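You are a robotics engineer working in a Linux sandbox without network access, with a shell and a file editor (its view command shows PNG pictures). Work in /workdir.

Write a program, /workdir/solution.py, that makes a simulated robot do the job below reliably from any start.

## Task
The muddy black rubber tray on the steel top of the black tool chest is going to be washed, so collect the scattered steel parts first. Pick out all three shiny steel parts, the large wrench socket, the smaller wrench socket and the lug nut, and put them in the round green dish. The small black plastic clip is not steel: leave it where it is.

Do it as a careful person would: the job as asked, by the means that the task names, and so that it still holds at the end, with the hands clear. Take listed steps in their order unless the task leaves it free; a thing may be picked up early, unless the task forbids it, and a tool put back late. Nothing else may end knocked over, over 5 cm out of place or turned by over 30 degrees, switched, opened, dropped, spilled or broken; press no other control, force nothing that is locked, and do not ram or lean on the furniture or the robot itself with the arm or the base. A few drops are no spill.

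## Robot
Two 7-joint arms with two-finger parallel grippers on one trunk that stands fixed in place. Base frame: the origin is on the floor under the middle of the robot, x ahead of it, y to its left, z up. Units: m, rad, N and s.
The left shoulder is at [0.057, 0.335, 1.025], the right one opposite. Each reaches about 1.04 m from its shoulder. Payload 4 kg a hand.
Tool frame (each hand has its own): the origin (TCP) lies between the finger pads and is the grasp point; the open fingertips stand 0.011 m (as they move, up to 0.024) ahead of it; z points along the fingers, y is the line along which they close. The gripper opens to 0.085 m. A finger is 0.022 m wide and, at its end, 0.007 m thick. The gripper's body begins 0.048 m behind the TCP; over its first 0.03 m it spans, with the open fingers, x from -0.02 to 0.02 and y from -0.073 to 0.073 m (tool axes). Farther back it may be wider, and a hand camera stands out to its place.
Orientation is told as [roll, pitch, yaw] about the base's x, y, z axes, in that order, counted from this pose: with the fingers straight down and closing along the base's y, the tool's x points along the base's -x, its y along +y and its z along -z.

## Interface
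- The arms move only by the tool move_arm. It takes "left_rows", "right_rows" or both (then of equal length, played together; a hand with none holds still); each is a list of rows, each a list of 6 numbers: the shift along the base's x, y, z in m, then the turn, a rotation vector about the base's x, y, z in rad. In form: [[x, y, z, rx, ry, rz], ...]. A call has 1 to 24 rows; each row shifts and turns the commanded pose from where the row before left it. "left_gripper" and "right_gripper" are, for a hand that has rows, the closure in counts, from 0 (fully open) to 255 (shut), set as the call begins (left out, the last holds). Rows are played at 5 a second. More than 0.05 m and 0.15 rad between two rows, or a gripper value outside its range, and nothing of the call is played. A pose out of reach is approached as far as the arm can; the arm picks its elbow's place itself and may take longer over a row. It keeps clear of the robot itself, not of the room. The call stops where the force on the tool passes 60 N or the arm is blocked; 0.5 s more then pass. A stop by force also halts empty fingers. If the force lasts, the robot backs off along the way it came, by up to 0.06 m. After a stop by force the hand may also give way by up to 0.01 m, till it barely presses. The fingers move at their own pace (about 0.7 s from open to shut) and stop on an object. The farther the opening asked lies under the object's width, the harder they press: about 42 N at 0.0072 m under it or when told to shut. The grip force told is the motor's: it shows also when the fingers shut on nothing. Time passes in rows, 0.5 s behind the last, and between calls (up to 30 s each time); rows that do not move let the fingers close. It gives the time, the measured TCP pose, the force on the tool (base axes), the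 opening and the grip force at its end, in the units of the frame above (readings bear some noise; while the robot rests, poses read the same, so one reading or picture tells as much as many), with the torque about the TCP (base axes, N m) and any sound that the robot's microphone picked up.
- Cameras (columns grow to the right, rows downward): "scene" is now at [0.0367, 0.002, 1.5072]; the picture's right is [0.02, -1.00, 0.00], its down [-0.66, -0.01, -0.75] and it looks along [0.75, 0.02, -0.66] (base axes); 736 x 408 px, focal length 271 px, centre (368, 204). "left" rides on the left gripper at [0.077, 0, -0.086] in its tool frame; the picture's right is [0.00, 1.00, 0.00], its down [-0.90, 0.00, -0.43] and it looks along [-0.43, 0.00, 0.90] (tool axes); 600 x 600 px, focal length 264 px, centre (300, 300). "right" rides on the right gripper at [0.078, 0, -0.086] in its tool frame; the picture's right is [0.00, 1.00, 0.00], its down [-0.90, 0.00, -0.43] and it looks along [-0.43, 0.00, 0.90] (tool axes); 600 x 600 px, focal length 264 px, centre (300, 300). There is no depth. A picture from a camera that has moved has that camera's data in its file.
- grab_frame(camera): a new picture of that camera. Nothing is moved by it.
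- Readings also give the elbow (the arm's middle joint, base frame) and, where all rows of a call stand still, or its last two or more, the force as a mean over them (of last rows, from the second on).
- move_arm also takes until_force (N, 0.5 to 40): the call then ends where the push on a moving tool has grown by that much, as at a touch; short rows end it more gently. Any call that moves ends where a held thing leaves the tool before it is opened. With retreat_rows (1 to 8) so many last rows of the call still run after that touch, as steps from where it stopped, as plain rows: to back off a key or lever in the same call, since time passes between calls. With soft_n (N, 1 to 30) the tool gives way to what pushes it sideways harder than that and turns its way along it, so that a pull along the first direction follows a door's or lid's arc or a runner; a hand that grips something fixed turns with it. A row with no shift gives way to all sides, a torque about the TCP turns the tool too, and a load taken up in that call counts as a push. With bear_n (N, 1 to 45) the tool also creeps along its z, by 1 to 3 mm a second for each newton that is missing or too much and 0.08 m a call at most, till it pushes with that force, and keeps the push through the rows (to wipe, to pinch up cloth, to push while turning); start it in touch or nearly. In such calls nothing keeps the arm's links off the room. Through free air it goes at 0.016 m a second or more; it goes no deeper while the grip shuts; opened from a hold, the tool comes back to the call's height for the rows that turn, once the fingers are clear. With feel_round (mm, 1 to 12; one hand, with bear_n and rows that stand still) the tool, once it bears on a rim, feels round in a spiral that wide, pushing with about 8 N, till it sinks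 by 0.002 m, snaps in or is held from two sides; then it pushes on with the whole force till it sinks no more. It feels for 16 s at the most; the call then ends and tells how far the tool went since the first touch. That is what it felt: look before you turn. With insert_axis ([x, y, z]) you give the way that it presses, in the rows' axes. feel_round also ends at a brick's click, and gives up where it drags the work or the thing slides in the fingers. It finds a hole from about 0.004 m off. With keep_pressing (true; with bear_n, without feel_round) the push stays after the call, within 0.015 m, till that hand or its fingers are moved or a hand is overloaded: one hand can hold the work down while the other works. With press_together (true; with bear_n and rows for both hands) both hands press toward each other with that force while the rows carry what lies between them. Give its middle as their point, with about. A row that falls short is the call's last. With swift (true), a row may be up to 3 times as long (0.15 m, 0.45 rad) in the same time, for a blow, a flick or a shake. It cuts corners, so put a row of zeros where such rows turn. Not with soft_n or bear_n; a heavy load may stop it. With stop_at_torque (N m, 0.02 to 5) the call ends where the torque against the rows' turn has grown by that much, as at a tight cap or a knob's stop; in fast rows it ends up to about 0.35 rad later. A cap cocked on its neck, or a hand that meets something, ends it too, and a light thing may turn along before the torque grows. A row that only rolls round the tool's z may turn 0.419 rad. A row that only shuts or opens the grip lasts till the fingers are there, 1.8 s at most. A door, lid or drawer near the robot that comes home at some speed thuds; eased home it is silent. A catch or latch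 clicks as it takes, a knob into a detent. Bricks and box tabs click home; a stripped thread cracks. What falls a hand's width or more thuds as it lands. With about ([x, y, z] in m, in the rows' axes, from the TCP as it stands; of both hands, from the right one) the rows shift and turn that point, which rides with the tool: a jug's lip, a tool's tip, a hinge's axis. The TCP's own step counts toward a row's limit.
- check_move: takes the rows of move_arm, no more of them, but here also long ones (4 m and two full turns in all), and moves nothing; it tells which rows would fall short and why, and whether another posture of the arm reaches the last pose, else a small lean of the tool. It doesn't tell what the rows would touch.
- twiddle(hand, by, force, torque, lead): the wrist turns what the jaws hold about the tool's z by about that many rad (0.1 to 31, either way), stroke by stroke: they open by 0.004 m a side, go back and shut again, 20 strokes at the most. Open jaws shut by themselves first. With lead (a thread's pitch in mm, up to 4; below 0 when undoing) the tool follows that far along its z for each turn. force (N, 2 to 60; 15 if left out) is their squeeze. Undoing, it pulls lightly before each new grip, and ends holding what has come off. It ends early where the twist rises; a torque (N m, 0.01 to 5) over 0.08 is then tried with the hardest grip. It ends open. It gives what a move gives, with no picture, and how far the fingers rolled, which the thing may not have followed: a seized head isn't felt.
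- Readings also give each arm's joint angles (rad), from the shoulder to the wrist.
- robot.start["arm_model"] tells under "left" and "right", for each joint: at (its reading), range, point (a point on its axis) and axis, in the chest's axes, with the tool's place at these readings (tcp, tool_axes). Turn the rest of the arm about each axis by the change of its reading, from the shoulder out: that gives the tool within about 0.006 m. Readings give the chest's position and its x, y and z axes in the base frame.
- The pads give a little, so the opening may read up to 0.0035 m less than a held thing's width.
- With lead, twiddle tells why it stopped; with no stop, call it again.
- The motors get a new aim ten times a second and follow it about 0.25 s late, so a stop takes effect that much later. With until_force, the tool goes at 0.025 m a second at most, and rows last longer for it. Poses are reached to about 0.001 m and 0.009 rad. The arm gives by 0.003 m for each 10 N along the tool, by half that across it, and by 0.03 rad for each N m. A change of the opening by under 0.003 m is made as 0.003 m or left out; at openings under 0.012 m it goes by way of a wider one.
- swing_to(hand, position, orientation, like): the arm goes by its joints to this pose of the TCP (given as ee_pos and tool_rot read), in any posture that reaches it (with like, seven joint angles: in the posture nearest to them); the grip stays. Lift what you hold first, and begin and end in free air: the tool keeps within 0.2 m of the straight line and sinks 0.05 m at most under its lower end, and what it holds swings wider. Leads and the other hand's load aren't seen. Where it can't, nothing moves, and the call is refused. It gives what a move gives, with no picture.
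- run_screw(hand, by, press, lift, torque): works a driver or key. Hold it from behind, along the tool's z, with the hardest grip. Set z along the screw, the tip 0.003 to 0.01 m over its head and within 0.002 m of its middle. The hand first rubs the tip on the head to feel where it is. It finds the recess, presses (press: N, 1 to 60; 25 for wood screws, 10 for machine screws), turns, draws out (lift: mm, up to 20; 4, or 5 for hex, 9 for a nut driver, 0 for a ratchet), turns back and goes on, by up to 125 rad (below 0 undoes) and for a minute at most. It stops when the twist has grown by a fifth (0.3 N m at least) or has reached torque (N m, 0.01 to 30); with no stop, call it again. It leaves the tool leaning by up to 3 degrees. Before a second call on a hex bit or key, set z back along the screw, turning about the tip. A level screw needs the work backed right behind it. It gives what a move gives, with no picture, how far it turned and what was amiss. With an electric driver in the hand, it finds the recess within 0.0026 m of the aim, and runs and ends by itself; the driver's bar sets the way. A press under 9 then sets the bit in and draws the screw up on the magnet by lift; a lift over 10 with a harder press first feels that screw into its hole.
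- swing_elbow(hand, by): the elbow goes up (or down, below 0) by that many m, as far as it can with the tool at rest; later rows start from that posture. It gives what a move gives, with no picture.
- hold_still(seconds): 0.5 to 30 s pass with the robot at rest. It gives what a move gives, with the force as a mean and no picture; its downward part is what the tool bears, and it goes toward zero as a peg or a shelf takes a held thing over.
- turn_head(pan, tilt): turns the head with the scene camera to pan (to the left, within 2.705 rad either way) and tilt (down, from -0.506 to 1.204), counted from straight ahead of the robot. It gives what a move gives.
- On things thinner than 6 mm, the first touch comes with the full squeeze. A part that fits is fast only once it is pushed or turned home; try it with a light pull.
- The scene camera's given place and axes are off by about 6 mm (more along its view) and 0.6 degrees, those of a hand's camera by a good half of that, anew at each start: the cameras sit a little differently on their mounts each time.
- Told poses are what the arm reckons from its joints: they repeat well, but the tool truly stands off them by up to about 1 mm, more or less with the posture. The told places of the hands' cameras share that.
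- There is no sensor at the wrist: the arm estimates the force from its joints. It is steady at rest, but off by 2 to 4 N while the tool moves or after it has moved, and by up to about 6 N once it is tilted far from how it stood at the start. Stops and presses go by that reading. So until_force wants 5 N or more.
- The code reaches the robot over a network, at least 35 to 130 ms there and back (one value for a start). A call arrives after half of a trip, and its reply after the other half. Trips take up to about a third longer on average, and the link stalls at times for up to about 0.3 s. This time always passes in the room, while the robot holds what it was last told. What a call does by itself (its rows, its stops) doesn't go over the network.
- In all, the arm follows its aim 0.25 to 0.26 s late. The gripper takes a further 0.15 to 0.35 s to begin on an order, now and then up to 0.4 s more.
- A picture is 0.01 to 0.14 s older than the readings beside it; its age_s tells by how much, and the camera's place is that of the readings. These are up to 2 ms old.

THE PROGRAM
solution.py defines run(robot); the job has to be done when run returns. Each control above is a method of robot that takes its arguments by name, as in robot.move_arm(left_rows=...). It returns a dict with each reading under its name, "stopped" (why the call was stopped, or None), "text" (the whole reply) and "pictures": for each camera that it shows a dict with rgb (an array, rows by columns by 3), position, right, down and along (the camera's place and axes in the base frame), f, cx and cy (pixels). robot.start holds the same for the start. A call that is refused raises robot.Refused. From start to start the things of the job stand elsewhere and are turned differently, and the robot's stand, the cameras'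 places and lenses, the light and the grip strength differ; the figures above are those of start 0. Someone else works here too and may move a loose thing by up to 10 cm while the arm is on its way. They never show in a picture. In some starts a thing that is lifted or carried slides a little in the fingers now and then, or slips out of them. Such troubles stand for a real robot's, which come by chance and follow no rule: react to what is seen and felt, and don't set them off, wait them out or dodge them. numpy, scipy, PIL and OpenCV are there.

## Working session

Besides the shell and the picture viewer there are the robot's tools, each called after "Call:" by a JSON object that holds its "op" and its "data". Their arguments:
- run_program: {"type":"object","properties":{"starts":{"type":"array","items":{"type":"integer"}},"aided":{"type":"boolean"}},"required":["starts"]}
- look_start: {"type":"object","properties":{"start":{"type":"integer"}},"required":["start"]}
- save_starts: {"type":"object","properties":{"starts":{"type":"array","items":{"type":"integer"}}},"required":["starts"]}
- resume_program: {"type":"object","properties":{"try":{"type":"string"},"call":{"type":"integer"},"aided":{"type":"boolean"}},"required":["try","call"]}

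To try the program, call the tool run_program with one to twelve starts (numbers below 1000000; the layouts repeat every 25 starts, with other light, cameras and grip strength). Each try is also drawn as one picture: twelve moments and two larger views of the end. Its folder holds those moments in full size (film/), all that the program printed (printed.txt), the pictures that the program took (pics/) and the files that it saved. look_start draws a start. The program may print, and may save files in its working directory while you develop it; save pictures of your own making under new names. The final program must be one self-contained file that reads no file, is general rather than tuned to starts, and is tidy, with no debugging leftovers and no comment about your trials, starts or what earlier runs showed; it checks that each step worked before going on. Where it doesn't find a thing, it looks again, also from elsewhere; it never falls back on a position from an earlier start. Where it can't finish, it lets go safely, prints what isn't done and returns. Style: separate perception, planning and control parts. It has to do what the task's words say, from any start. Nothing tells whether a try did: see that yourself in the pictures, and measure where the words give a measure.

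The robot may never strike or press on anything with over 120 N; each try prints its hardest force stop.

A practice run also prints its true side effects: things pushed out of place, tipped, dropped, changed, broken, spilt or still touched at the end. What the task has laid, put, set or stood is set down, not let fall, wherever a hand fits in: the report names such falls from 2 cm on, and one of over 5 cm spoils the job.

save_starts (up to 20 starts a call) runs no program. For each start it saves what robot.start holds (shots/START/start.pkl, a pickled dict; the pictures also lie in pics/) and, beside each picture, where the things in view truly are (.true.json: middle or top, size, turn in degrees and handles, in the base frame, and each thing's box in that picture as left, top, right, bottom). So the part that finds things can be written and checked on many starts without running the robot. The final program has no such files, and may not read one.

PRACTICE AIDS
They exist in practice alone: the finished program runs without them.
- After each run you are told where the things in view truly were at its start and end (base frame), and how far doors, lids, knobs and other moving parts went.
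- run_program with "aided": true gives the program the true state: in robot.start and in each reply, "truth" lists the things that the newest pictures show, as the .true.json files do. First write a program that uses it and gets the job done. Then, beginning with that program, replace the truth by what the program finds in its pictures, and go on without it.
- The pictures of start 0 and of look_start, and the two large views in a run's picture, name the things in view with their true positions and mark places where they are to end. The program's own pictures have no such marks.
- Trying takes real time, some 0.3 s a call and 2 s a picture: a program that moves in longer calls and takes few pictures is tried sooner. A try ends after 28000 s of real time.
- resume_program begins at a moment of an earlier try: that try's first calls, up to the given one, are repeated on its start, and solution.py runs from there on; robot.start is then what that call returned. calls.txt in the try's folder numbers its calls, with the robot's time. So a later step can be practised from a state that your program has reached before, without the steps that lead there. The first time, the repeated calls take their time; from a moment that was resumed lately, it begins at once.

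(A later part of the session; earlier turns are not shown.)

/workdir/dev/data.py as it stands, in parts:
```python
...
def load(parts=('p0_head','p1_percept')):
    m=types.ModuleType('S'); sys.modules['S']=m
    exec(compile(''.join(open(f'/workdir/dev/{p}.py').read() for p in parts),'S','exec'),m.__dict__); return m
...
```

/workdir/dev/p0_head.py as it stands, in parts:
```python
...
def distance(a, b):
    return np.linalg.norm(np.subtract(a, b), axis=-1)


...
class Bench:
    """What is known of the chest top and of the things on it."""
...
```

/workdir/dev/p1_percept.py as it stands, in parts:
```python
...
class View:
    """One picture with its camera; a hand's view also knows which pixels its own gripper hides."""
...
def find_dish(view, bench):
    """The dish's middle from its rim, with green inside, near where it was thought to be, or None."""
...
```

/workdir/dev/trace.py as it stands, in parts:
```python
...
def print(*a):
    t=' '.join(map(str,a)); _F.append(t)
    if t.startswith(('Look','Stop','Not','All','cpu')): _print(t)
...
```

Call:
{"op": "run_program", "data": {"starts": [24,37,39,43,42,1000,2001,3002,4003,5004,6005,7006], "aided": false}}

```text
start 24: the program ran to its end; ended at 176 s after 123 calls; force stops 0; side effects: none; picture: runs/018_start24/film.png
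truly, at the start (base frame, m): socket middle [0.704, 0.19, 1.043], turned -90.0 degrees; detergent dish middle [0.558, -0.448, 1.031], turned -103.0 degrees; socket middle [0.624, -0.04, 1.041], turned -90.0 degrees; lug nut middle [0.714, 0.07, 1.039], turned -90.0 degrees; chest key middle [0.47, -0.309, 1.02], turned -90.0 degrees; chest lock knob middle [0.379, -0.085, 0.947], turned to 0.0 degrees (shut 0.0, open 90.0); trim clip middle [0.604, 0.11, 1.032], turned -90.0 degrees; foam cannon head middle [0.55, 0.779, 0.966], turned -90.0 degrees; molded floor liner middle [0.664, 0.07, 1.03], turned -90.0 degrees
truly, at the end (base frame, m): socket middle [0.543, -0.444, 1.04], turned -122.0 degrees; detergent dish middle [0.558, -0.448, 1.031], turned -103.0 degrees; socket middle [0.585, -0.466, 1.038], turned -132.0 degrees; lug nut middle [0.576, -0.421, 1.036], turned -130.0 degrees; chest key middle [0.47, -0.309, 1.02], turned -90.0 degrees; foam cannon head middle [0.55, 0.779, 0.966], turned -90.0 degrees
truly, parts that move: chest lock knob turns from 0 (shut) to 90 (open) degrees: 0 at the start, 0 to 0 on the way, 0 at the end; wide top chest drawer slides from 0 (shut) to 464 (open) mm: 0 at the start, 0 to 0 on the way, 0 at the end; tablet power key slides from 0 (shut) to 3 (open) mm: -0 at the start, -0 to -0 on the way, -0 at the end; tablet screen turns from 0 (shut) to 115 (open) degrees: 110.1 at the start, 110.1 to 110.1 on the way, 110.1 at the end; first right chest drawer slides from 0 (shut) to 464 (open) mm: 0 at the start, 0 to 0 on the way, 0 at the end; first left chest drawer slides from 0 (shut) to 464 (open) mm: 0 at the start, 0 to 0 on the way, 0 at the end
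All three steel parts are in the dish.

start 37: the program ran to its end; ended at 168 s after 123 calls; force stops 0; side effects: none; picture: runs/018_start37/film.png
truly, at the start (base frame, m): socket middle [0.715, 0.304, 1.043], turned -90.0 degrees; detergent dish middle [0.691, -0.241, 1.031], turned 8.0 degrees; socket middle [0.635, 0.074, 1.041], turned -90.0 degrees; lug nut middle [0.725, 0.184, 1.039], turned -90.0 degrees; chest lock knob middle [0.479, -0.035, 0.947], turned to 0.0 degrees (shut 0.0, open 90.0); chest key middle [0.57, -0.259, 1.02], turned -90.0 degrees
truly, at the end (base frame, m): socket middle [0.676, -0.254, 1.04], turned -111.0 degrees; detergent dish middle [0.691, -0.241, 1.031], turned 8.0 degrees; socket middle [0.725, -0.243, 1.038], turned -118.0 degrees; lug nut middle [0.695, -0.211, 1.036], turned -88.0 degrees; chest key middle [0.57, -0.259, 1.02], turned -90.0 degrees; trim clip middle [0.615, 0.224, 1.032], turned -90.0 degrees
truly, parts that move: chest lock knob turns from 0 (shut) to 90 (open) degrees: 0 at the start, 0 to 0 on the way, 0 at the end; wide top chest drawer slides from 0 (shut) to 464 (open) mm: 0 at the start, 0 to 0 on the way, 0 at the end; tablet power key slides from 0 (shut) to 3 (open) mm: -0 at the start, -0 to -0 on the way, -0 at the end; tablet screen turns from 0 (shut) to 115 (open) degrees: 110.1 at the start, 110.1 to 110.1 on the way, 110.1 at the end; first left chest drawer slides from 0 (shut) to 464 (open) mm: 0 at the start, 0 to 0 on the way, 0 at the end; first right chest drawer slides from 0 (shut) to 464 (open) mm: 0 at the start, 0 to 0 on the way, 0 at the end
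All three steel parts are in the dish.

start 39: the program ran to its end; ended at 161 s after 121 calls; force stops 0; side effects: none; picture: runs/018_start39/film.png
truly, at the start (base frame, m): socket middle [0.615, 0.257, 1.043], turned -90.0 degrees; detergent dish middle [0.591, -0.198, 1.031], turned -168.0 degrees; socket middle [0.535, 0.027, 1.041], turned -90.0 degrees; lug nut middle [0.625, 0.137, 1.039], turned -90.0 degrees; chest key middle [0.47, -0.209, 1.02], turned -90.0 degrees; chest lock knob middle [0.379, 0.015, 0.947], turned to 0.0 degrees (shut 0.0, open 90.0); trim clip middle [0.515, 0.177, 1.032], turned -90.0 degrees; molded floor liner middle [0.575, 0.137, 1.03], turned -90.0 degrees
truly, at the end (base frame, m): socket middle [0.57, -0.206, 1.04], turned -102.0 degrees; detergent dish middle [0.591, -0.198, 1.031], turned -168.0 degrees; socket middle [0.627, -0.195, 1.038], turned -114.0 degrees; lug nut middle [0.589, -0.172, 1.036], turned -103.0 degrees; chest key middle [0.47, -0.209, 1.02], turned -90.0 degrees; trim clip middle [0.515, 0.177, 1.032], turned -90.0 degrees
truly, parts that move: chest lock knob turns from 0 (shut) to 90 (open) degrees: 0 at the start, 0 to 0 on the way, 0 at the end; wide top chest drawer slides from 0 (shut) to 464 (open) mm: 0 at the start, 0 to 0 on the way, 0 at the end; tablet power key slides from 0 (shut) to 3 (open) mm: -0 at the start, -0 to -0 on the way, -0 at the end; tablet screen turns from 0 (shut) to 115 (open) degrees: 110.1 at the start, 110.1 to 110.1 on the way, 110.1 at the end; first right chest drawer slides from 0 (shut) to 464 (open) mm: 0 at the start, 0 to 0 on the way, 0 at the end; first left chest drawer slides from 0 (shut) to 464 (open) mm: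 0 at the start, 0 to 0 on the way, 0 at the end
All three steel parts are in the dish.

start 43: the program ran to its end; ended at 188 s after 148 calls; force stops 0; side effects: none; picture: runs/018_start43/film.png
truly, at the start (base frame, m): socket middle [0.768, 0.24, 1.043], turned -90.0 degrees; detergent dish middle [0.686, -0.311, 1.031], turned 162.0 degrees; socket middle [0.688, 0.01, 1.041], turned -90.0 degrees; lug nut middle [0.778, 0.12, 1.039], turned -90.0 degrees; chest key middle [0.57, -0.259, 1.02], turned -90.0 degrees; chest lock knob middle [0.479, -0.035, 0.947], turned to 0.0 degrees (shut 0.0, open 90.0); trim clip middle [0.668, 0.16, 1.032], turned -90.0 degrees; molded floor liner middle [0.728, 0.12, 1.03], turned -90.0 degrees
truly, at the end (base frame, m): socket middle [0.677, -0.316, 1.04], turned -108.0 degrees; detergent dish middle [0.687, -0.312, 1.031], turned 162.0 degrees; socket middle [0.723, -0.327, 1.038], turned -180.0 degrees; lug nut middle [0.701, -0.289, 1.036], turned -117.0 degrees; chest key middle [0.57, -0.259, 1.02], turned -90.0 degrees
truly, parts that move: chest lock knob turns from 0 (shut) to 90 (open) degrees: 0 at the start, 0 to 0 on the way, 0 at the end; wide top chest drawer slides from 0 (shut) to 464 (open) mm: 0 at the start, 0 to 0 on the way, 0 at the end; tablet power key slides from 0 (shut) to 3 (open) mm: -0 at the start, -0 to -0 on the way, -0 at the end; tablet screen turns from 0 (shut) to 115 (open) degrees: 110.1 at the start, 110.1 to 110.1 on the way, 110.1 at the end; first right chest drawer slides from 0 (shut) to 464 (open) mm: 0 at the start, 0 to 0 on the way, 0 at the end; first left chest drawer slides from 0 (shut) to 464 (open) mm: 0 at the start, 0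 to 0 on the way, 0 at the end
Looking again: the smaller socket is not under the hand.
All three steel parts are in the dish.

start 42: the program ran to its end; ended at 146 s after 122 calls; force stops 0; side effects: none; picture: runs/018_start42/film.png
truly, at the start (base frame, m): socket middle [0.615, 0.255, 1.043], turned -90.0 degrees; detergent dish middle [0.577, -0.172, 1.031], turned 173.0 degrees; socket middle [0.535, 0.025, 1.041], turned -90.0 degrees; lug nut middle [0.625, 0.135, 1.039], turned -90.0 degrees; chest lock knob middle [0.379, -0.085, 0.947], turned to 0.0 degrees (shut 0.0, open 90.0); chest key middle [0.47, -0.309, 1.02], turned -90.0 degrees; trim clip middle [0.515, 0.175, 1.032], turned -90.0 degrees; molded floor liner middle [0.575, 0.135, 1.03], turned -90.0 degrees; foam cannon head middle [0.55, 0.779, 0.966], turned -90.0 degrees
truly, at the end (base frame, m): socket middle [0.558, -0.179, 1.04], turned -119.0 degrees; detergent dish middle [0.577, -0.172, 1.031], turned 173.0 degrees; socket middle [0.611, -0.177, 1.038], turned -111.0 degrees; lug nut middle [0.581, -0.14, 1.036], turned -100.0 degrees; chest key middle [0.47, -0.309, 1.02], turned -90.0 degrees; foam cannon head middle [0.55, 0.779, 0.966], turned -90.0 degrees; trim clip middle [0.515, 0.175, 1.032], turned -90.0 degrees
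truly, parts that move: chest lock knob turns from 0 (shut) to 90 (open) degrees: 0 at the start, 0 to 0 on the way, 0 at the end; wide top chest drawer slides from 0 (shut) to 464 (open) mm: 0 at the start, 0 to 0 on the way, 0 at the end; tablet power key slides from 0 (shut) to 3 (open) mm: -0 at the start, -0 to -0 on the way, -0 at the end; tablet screen turns from 0 (shut) to 115 (open) degrees: 110.1 at the start, 110.1 to 110.1 on the way, 110.1 at the end; first left chest drawer slides from 0 (shut) to 464 (open) mm: 0 at the start, 0 to 0 on the way, 0 at the end
All three steel parts are in the dish.

start 1000: the program ran to its end; ended at 204 s after 165 calls; force stops 0; side effects: none; picture: runs/018_start1000/film.png
truly, at the start (base frame, m): socket middle [0.685, 0.24, 1.043], turned -90.0 degrees; detergent dish middle [0.795, -0.273, 1.031], turned 137.0 degrees; socket middle [0.605, 0.01, 1.041], turned -90.0 degrees; lug nut middle [0.695, 0.12, 1.039], turned -90.0 degrees; chest lock knob middle [0.479, -0.035, 0.947], turned to 0.0 degrees (shut 0.0, open 90.0); chest key middle [0.57, -0.259, 1.02], turned -90.0 degrees; trim clip middle [0.585, 0.16, 1.032], turned -90.0 degrees; molded floor liner middle [0.645, 0.12, 1.03], turned -90.0 degrees
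truly, at the end (base frame, m): socket middle [0.777, -0.282, 1.04], turned -90.0 degrees; detergent dish middle [0.794, -0.272, 1.031], turned 137.0 degrees; socket middle [0.833, -0.274, 1.034], turned -175.0 degrees; lug nut middle [0.787, -0.24, 1.036], turned -93.0 degrees; chest key middle [0.57, -0.259, 1.02], turned -90.0 degrees
truly, parts that move: chest lock knob turns from 0 (shut) to 90 (open) degrees: 0 at the start, 0 to 0 on the way, 0 at the end; wide top chest drawer slides from 0 (shut) to 464 (open) mm: 0 at the start, 0 to 0 on the way, 0 at the end; tablet power key slides from 0 (shut) to 3 (open) mm: -0 at the start, -0 to -0 on the way, -0 at the end; tablet screen turns from 0 (shut) to 115 (open) degrees: 110.1 at the start, 110.1 to 110.1 on the way, 110.1 at the end; first left chest drawer slides from 0 (shut) to 464 (open) mm: 0 at the start, 0 to 0 on the way, 0 at the end; first right chest drawer slides from 0 (shut) to 464 (open) mm: 0 at the start, 0 to 0 on the way, 0 at the end
Looking again: the smaller socket slipped from the fingers.
All three steel parts are in the dish.

start 2001: the program ran to its end; ended at 169 s after 123 calls; force stops 0; side effects: none; picture: runs/018_start2001/film.png
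truly, at the start (base frame, m): socket middle [0.713, 0.29, 1.043], turned -90.0 degrees; detergent dish middle [0.812, -0.278, 1.031], turned -138.0 degrees; socket middle [0.633, 0.06, 1.041], turned -90.0 degrees; lug nut middle [0.723, 0.17, 1.039], turned -90.0 degrees; chest key middle [0.52, -0.208, 1.02], turned -90.0 degrees; chest lock knob middle [0.429, 0.015, 0.947], turned to 0.0 degrees (shut 0.0, open 90.0); trim clip middle [0.613, 0.21, 1.032], turned -90.0 degrees
truly, at the end (base frame, m): socket middle [0.785, -0.281, 1.04], turned -130.0 degrees; detergent dish middle [0.812, -0.278, 1.031], turned -138.0 degrees; socket middle [0.847, -0.282, 1.038], turned -121.0 degrees; lug nut middle [0.814, -0.25, 1.036], turned -113.0 degrees; chest key middle [0.52, -0.208, 1.02], turned -90.0 degrees; trim clip middle [0.613, 0.21, 1.032], turned -90.0 degrees
truly, parts that move: chest lock knob turns from 0 (shut) to 90 (open) degrees: 0 at the start, 0 to 0 on the way, 0 at the end; wide top chest drawer slides from 0 (shut) to 464 (open) mm: 0 at the start, 0 to 0 on the way, 0 at the end; tablet power key slides from 0 (shut) to 3 (open) mm: -0 at the start, -0 to -0 on the way, -0 at the end; tablet screen turns from 0 (shut) to 115 (open) degrees: 110.1 at the start, 110.1 to 110.1 on the way, 110.1 at the end; first right chest drawer slides from 0 (shut) to 464 (open) mm: 0 at the start, 0 to 0 on the way, 0 at the end; first left chest drawer slides from 0 (shut) to 464 (open) mm: 0 at the start, 0 to 0 on the way, 0 at the end
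All three steel parts are in the dish.

start 3002: the program ran to its end; ended at 162 s after 121 calls; force stops 0; side effects: none; picture: runs/018_start3002/film.png
truly, at the start (base frame, m): socket middle [0.665, 0.114, 1.043], turned -90.0 degrees; detergent dish middle [0.719, -0.34, 1.031], turned 2.0 degrees; socket middle [0.585, -0.116, 1.041], turned -90.0 degrees; lug nut middle [0.675, -0.006, 1.039], turned -90.0 degrees; chest lock knob middle [0.429, -0.085, 0.947], turned to 0.0 degrees (shut 0.0, open 90.0); chest key middle [0.52, -0.309, 1.02], turned -90.0 degrees; trim clip middle [0.565, 0.034, 1.032], turned -90.0 degrees; molded floor liner middle [0.625, -0.006, 1.03], turned -90.0 degrees
truly, at the end (base frame, m): socket middle [0.705, -0.346, 1.04], turned -108.0 degrees; detergent dish middle [0.719, -0.34, 1.031], turned 2.0 degrees; socket middle [0.754, -0.354, 1.038], turned -114.0 degrees; lug nut middle [0.732, -0.315, 1.036], turned -118.0 degrees; chest key middle [0.52, -0.309, 1.02], turned -90.0 degrees; foam cannon head middle [0.6, 0.779, 0.966], turned -90.0 degrees
truly, parts that move: chest lock knob turns from 0 (shut) to 90 (open) degrees: 0 at the start, 0 to 0 on the way, 0 at the end; wide top chest drawer slides from 0 (shut) to 464 (open) mm: 0 at the start, 0 to 0 on the way, 0 at the end; tablet power key slides from 0 (shut) to 3 (open) mm: -0 at the start, -0 to -0 on the way, -0 at the end; tablet screen turns from 0 (shut) to 115 (open) degrees: 110.1 at the start, 110.1 to 110.1 on the way, 110.1 at the end; first right chest drawer slides from 0 (shut) to 464 (open) mm: 0 at the start, 0 to 0 on the way, 0 at the end; first left chest drawer slides from 0 (shut) to 464 (open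) mm: 0 at the start, 0 to 0 on the way, 0 at the end
All three steel parts are in the dish.

start 4003: the program ran to its end; ended at 195 s after 156 calls; force stops 0; side effects: none; picture: runs/018_start4003/film.png
truly, at the start (base frame, m): socket middle [0.615, 0.303, 1.043], turned -90.0 degrees; detergent dish middle [0.563, -0.395, 1.031], turned 156.0 degrees; socket middle [0.535, 0.073, 1.041], turned -90.0 degrees; lug nut middle [0.625, 0.183, 1.039], turned -90.0 degrees; chest key middle [0.47, -0.259, 1.02], turned -90.0 degrees; chest lock knob middle [0.379, -0.035, 0.947], turned to 0.0 degrees (shut 0.0, open 90.0); foam cannon head middle [0.55, 0.829, 0.966], turned -90.0 degrees
truly, at the end (base frame, m): socket middle [0.543, -0.393, 1.04], turned -122.0 degrees; detergent dish middle [0.563, -0.395, 1.031], turned 156.0 degrees; socket middle [0.596, -0.403, 1.038], turned -139.0 degrees; lug nut middle [0.572, -0.364, 1.036], turned -122.0 degrees; chest key middle [0.47, -0.259, 1.02], turned -90.0 degrees; trim clip middle [0.515, 0.223, 1.032], turned -90.0 degrees; foam cannon head middle [0.55, 0.829, 0.966], turned -90.0 degrees
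truly, parts that move: chest lock knob turns from 0 (shut) to 90 (open) degrees: 0 at the start, 0 to 0 on the way, 0 at the end; wide top chest drawer slides from 0 (shut) to 464 (open) mm: 0 at the start, 0 to 0 on the way, 0 at the end; tablet power key slides from 0 (shut) to 3 (open) mm: -0 at the start, -0 to -0 on the way, -0 at the end; tablet screen turns from 0 (shut) to 115 (open) degrees: 110.1 at the start, 110.1 to 110.1 on the way, 110.1 at the end; first left chest drawer slides from 0 (shut) to 464 (open) mm: 0 at the start, 0 to 0 on the way, 0 at the end; first right chest drawer slides from 0 (shut) to 464 (open) mm: 0 at the start, 0 to 0 on the way, 0 at the end
Looking again: the lug nut slipped from the fingers.
All three steel parts are in the dish.

start 5004: the program ran to its end; ended at 238 s after 180 calls; force stops 0; side effects: none; picture: runs/018_start5004/film.png
truly, at the start (base frame, m): socket middle [0.612, 0.19, 1.043], turned -90.0 degrees; detergent dish middle [0.777, -0.375, 1.031], turned 140.0 degrees; socket middle [0.532, -0.04, 1.041], turned -90.0 degrees; lug nut middle [0.622, 0.07, 1.039], turned -90.0 degrees; trim clip middle [0.512, 0.11, 1.032], turned -90.0 degrees; chest lock knob middle [0.429, -0.085, 0.947], turned to 0.0 degrees (shut 0.0, open 90.0); chest key middle [0.52, -0.309, 1.02], turned -90.0 degrees; molded floor liner middle [0.572, 0.07, 1.03], turned -90.0 degrees
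truly, at the end (base frame, m): socket middle [0.753, -0.381, 1.04], turned -139.0 degrees; detergent dish middle [0.777, -0.375, 1.031], turned 140.0 degrees; socket middle [0.81, -0.386, 1.038], turned -135.0 degrees; lug nut middle [0.784, -0.35, 1.03], turned -71.0 degrees; chest key middle [0.52, -0.309, 1.02], turned -90.0 degrees; foam cannon head middle [0.6, 0.779, 0.966], turned -90.0 degrees
truly, parts that move: chest lock knob turns from 0 (shut) to 90 (open) degrees: 0 at the start, 0 to 0 on the way, 0 at the end; wide top chest drawer slides from 0 (shut) to 464 (open) mm: 0 at the start, 0 to 0 on the way, 0 at the end; tablet power key slides from 0 (shut) to 3 (open) mm: -0 at the start, -0 to -0 on the way, -0 at the end; tablet screen turns from 0 (shut) to 115 (open) degrees: 110.1 at the start, 110.1 to 110.1 on the way, 110.1 at the end; first right chest drawer slides from 0 (shut) to 464 (open) mm: 0 at the start, 0 to 0 on the way, 0 at the end; first left chest drawer slides from 0 (shut) to 464 (open) mm: 0 at the start, 0 to 0 on the way, 0 at the end
Looking again: the lug nut slipped from the fingers.
Looking again: the lug nut slipped from the fingers.
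All three steel parts are in the dish.

start 6005: the program ran to its end; ended at 153 s after 122 calls; force stops 0; side effects: none; picture: runs/018_start6005/film.png
truly, at the start (base frame, m): socket middle [0.674, 0.24, 1.043], turned -90.0 degrees; detergent dish middle [0.753, -0.201, 1.031], turned 127.0 degrees; socket middle [0.594, 0.01, 1.041], turned -90.0 degrees; lug nut middle [0.684, 0.12, 1.039], turned -90.0 degrees; chest key middle [0.47, -0.259, 1.02], turned -90.0 degrees; chest lock knob middle [0.379, -0.035, 0.947], turned to 0.0 degrees (shut 0.0, open 90.0); trim clip middle [0.574, 0.16, 1.032], turned -90.0 degrees; molded floor liner middle [0.634, 0.12, 1.03], turned -90.0 degrees; foam cannon head middle [0.55, 0.829, 0.966], turned -90.0 degrees
truly, at the end (base frame, m): socket middle [0.731, -0.212, 1.04], turned -124.0 degrees; detergent dish middle [0.754, -0.202, 1.031], turned 127.0 degrees; socket middle [0.789, -0.209, 1.038], turned -114.0 degrees; lug nut middle [0.759, -0.174, 1.036], turned -108.0 degrees; chest key middle [0.47, -0.259, 1.02], turned -90.0 degrees; foam cannon head middle [0.55, 0.829, 0.966], turned -90.0 degrees
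truly, parts that move: chest lock knob turns from 0 (shut) to 90 (open) degrees: 0 at the start, 0 to 0 on the way, 0 at the end; tablet power key slides from 0 (shut) to 3 (open) mm: -0 at the start, -0 to -0 on the way, -0 at the end; wide top chest drawer slides from 0 (shut) to 464 (open) mm: 0 at the start, 0 to 0 on the way, 0 at the end; tablet screen turns from 0 (shut) to 115 (open) degrees: 110.1 at the start, 110.1 to 110.1 on the way, 110.1 at the end; first left chest drawer slides from 0 (shut) to 464 (open) mm: 0 at the start, 0 to 0 on the way, 0 at the end
All three steel parts are in the dish.

start 7006: the program ran to its end; ended at 152 s after 123 calls; force stops 0; side effects: none; picture: runs/018_start7006/film.png
truly, at the start (base frame, m): socket middle [0.665, 0.157, 1.043], turned -90.0 degrees; detergent dish middle [0.734, -0.332, 1.031], turned -43.0 degrees; socket middle [0.585, -0.073, 1.041], turned -90.0 degrees; lug nut middle [0.675, 0.037, 1.039], turned -90.0 degrees; chest lock knob middle [0.429, -0.085, 0.947], turned to 0.0 degrees (shut 0.0, open 90.0); chest key middle [0.52, -0.309, 1.02], turned -90.0 degrees; trim clip middle [0.565, 0.077, 1.032], turned -90.0 degrees; molded floor liner middle [0.625, 0.037, 1.03], turned -90.0 degrees
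truly, at the end (base frame, m): socket middle [0.718, -0.328, 1.04], turned -109.0 degrees; detergent dish middle [0.734, -0.328, 1.031], turned -44.0 degrees; socket middle [0.768, -0.335, 1.038], turned -117.0 degrees; lug nut middle [0.742, -0.294, 1.036], turned -118.0 degrees; chest key middle [0.52, -0.309, 1.02], turned -90.0 degrees; foam cannon head middle [0.6, 0.779, 0.966], turned -90.0 degrees
truly, parts that move: chest lock knob turns from 0 (shut) to 90 (open) degrees: 0 at the start, 0 to 0 on the way, 0 at the end; wide top chest drawer slides from 0 (shut) to 464 (open) mm: 0 at the start, 0 to 0 on the way, 0 at the end; tablet power key slides from 0 (shut) to 3 (open) mm: -0 at the start, -0 to -0 on the way, -0 at the end; tablet screen turns from 0 (shut) to 115 (open) degrees: 110.1 at the start, 110.1 to 110.1 on the way, 110.1 at the end; first right chest drawer slides from 0 (shut) to 464 (open) mm: 0 at the start, 0 to 0 on the way, 0 at the end; first left chest drawer slides from 0 (shut) to 464 (open) mm: 0 at the start, 0 to 0 on the way, 0 at the end
All three steel parts are in the dish.
```

View /workdir/runs/018_start5004/film.png

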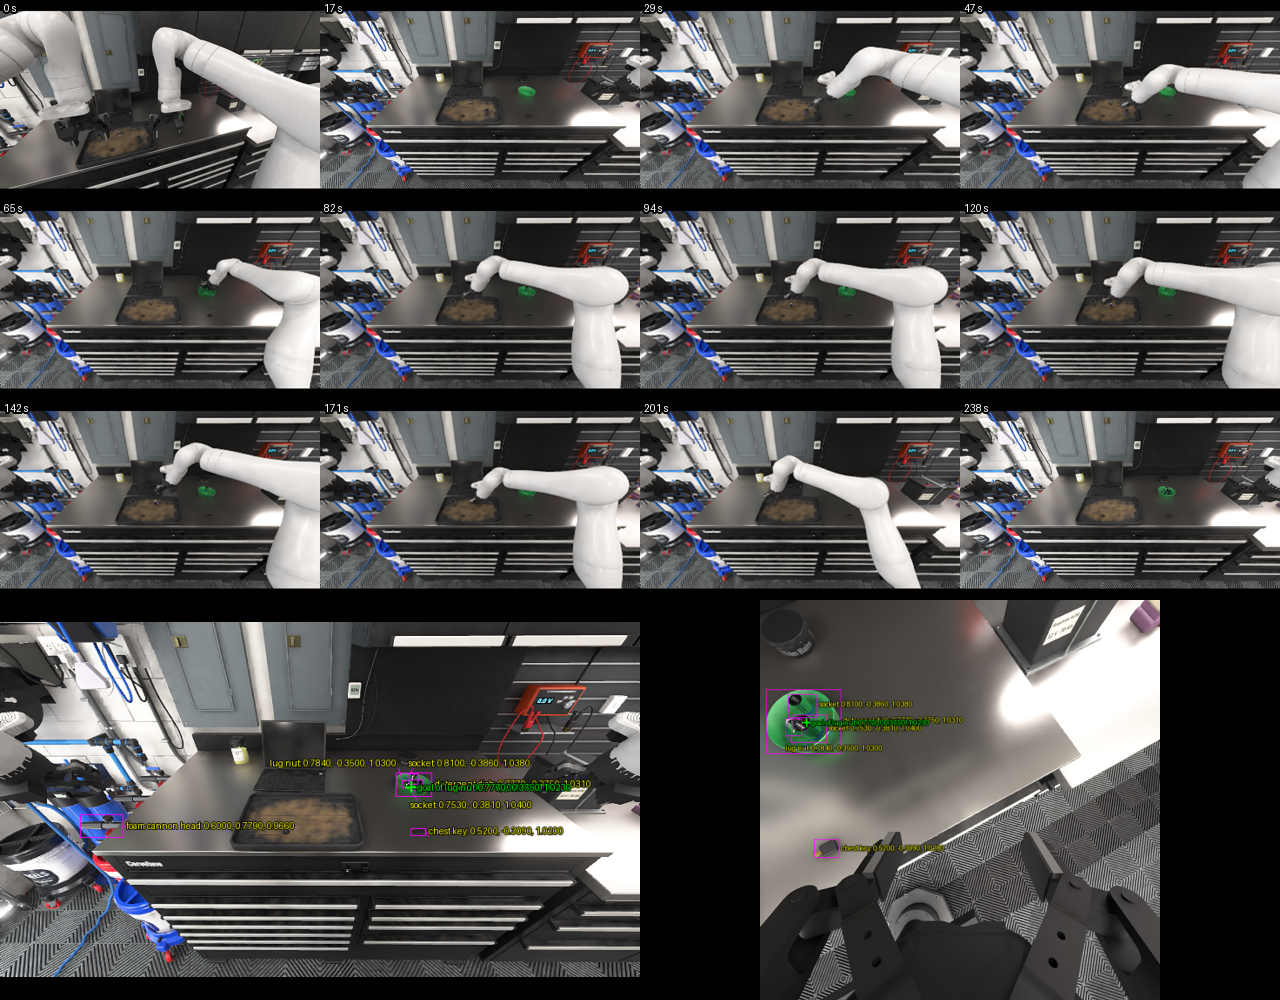

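```bash
cd /workdir && python3 - <<'EOF'
import cv2,numpy as np,glob
t=[]
for s in [24,37,39,43,42,1000,2001,3002,4003,5004,6005,7006]:
    f=sorted(glob.glob(f'runs/018_start{s}/pics/*_*t.png'))[-1]
    im=cv2.imread(f)
    hsv=im.astype(int); g=(hsv[...,1]-np.maximum(hsv[...,0],hsv[...,2]))>35
    ys,xs=np.nonzero(g); cx,cy=int(np.median(xs)),int(np.median(ys))
    x0=np.clip(cx-130,0,340); y0=np.clip(cy-130,0,340)
    im=cv2.resize(im[y0:y0+260,x0:x0+260],(360,360)); cv2.putText(im,str(s),(5,22),0,0.8,(0,255,255),2); t.append(im)
cv2.imwrite('/tmp/sheet.png',np.vstack([np.hstack(t[k:k+4]) for k in (0,4,8)]))
EOF
for s in 1000 4003 5004 7006; do echo $s; ls runs/018_start$s/pics/*.png | xargs -n1 basename | sed 's/.png//' | tr '\n' ' '; echo; done
```

```text
1000
000_left 000_right 000_scene 006_scene 008_scene 011_right 015_right 018_right 022_right 025_right 029_right 033_right 036_right 040_right 043_right 047_right 050_right 053_right 058_right 072_right 076_right 079_right 083_right 086_right 091_right 099_right 103_right 111_right 114_right 118_right 121_right 125_right 133_right 137_right 145_right 148_right 152_right 155_right 159_right 167_right 171_right 180_right 183_right 186_right 190_right 
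4003
000_left 000_right 000_scene 006_scene 008_scene 011_right 015_right 018_right 022_right 025_right 029_right 033_right 036_right 041_right 049_right 053_right 061_right 065_right 069_right 072_right 077_right 085_right 096_right 100_right 103_right 107_right 110_right 115_right 123_right 127_right 136_right 139_right 142_right 146_right 150_right 158_right 163_right 172_right 175_right 178_right 182_right 
5004
000_left 000_right 000_scene 006_scene 008_scene 011_right 015_right 018_right 022_right 025_right 029_right 033_right 036_right 040_right 049_right 053_right 061_right 065_right 069_right 072_right 077_right 091_right 095_right 098_right 102_right 105_right 110_right 118_right 127_right 130_right 134_right 138_right 141_right 146_right 154_right 157_right 165_right 169_right 172_right 175_right 179_right 187_right 191_right 198_right 202_right 205_right 208_right 
7006
000_left 000_right 000_scene 006_scene 008_scene 011_right 015_right 018_right 022_right 025_right 029_right 033_right 036_right 041_right 049_right 053_right 061_right 065_right 068_right 072_right 076_right 085_right 090_right 098_right 102_right 105_right 109_right 113_right 121_right 126_right 134_right 137_right 141_right 144_right 
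```

View /tmp/sheet.png

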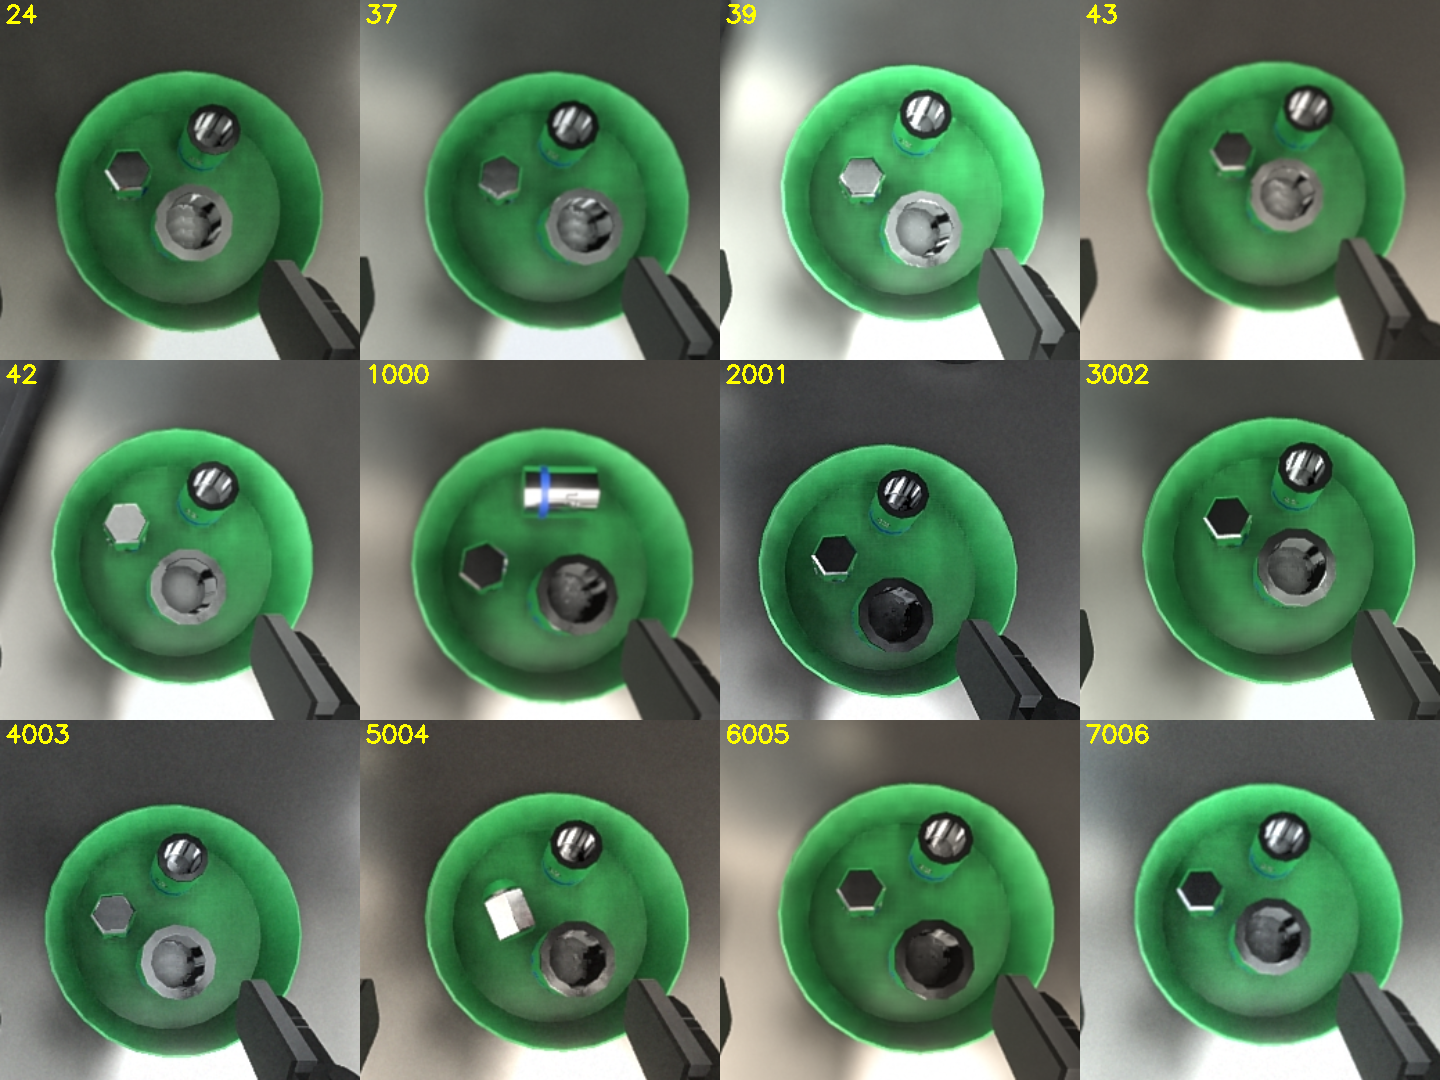

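```bash
cd /workdir && python3 - <<'EOF'
import cv2,numpy as np,glob,json,sys
sys.path.insert(0,'/workdir'); import solution as S
fs=['1000/pics/058','1000/pics/083','4003/pics/107','5004/pics/102','5004/pics/138','7006/pics/126']
t=[]
for f in fs:
    im=cv2.resize(cv2.imread(f'runs/018_start{f}_right.png'),(500,500)); cv2.putText(im,f,(5,20),0,0.6,(0,255,255),2); t.append(im)
cv2.imwrite('/tmp/sheet.png',np.vstack([np.hstack(t[:3]),np.hstack(t[3:])]))
C=np.array([[0,1,0],[-0.9026,0,-0.4305],[-0.4305,0,0.9026]])
for f in sorted(glob.glob('runs/018_start7006/pics/*_right.json'))[1:]:
    j=json.load(open(f)); A=np.array([j['right'],j['down'],j['along']]); T=A.T@C
    p=np.array(j['position'])-T@np.array([0.078,0,-0.086])
    b=S.Bench(); b.dish_xy=np.array([0.734,-0.332])
    if S.distance(j['position'][:2],b.dish_xy)>0.15: continue
    j['rgb']=cv2.imread(f[:-4]+'png')[...,::-1]
    print(f[-14:],np.round(p,3),S.find_dish(S.View(j,(0,0,0),(p,T),0.03),b))
EOF
```

```text
011_right.json [ 0.64  -0.325  1.166] [ 0.734 -0.335]
053_right.json [ 0.676 -0.245  1.099] [ 0.733 -0.334]
061_right.json [ 0.701 -0.37   1.114] [ 0.734 -0.335]
065_right.json [ 0.722 -0.311  1.115] [ 0.734 -0.335]
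090_right.json [ 0.71  -0.231  1.102] [ 0.733 -0.334]
098_right.json [ 0.677 -0.334  1.113] [ 0.734 -0.331]
102_right.json [ 0.693 -0.274  1.114] [ 0.733 -0.33 ]
126_right.json [ 0.712 -0.23   1.104] [ 0.733 -0.33 ]
134_right.json [ 0.652 -0.361  1.115] [ 0.735 -0.331]
137_right.json [ 0.671 -0.302  1.114] [ 0.734 -0.331]
141_right.json [ 0.667 -0.358  1.114] [ 0.734 -0.331]
144_right.json [ 0.686 -0.3    1.114] [ 0.733 -0.331]
```

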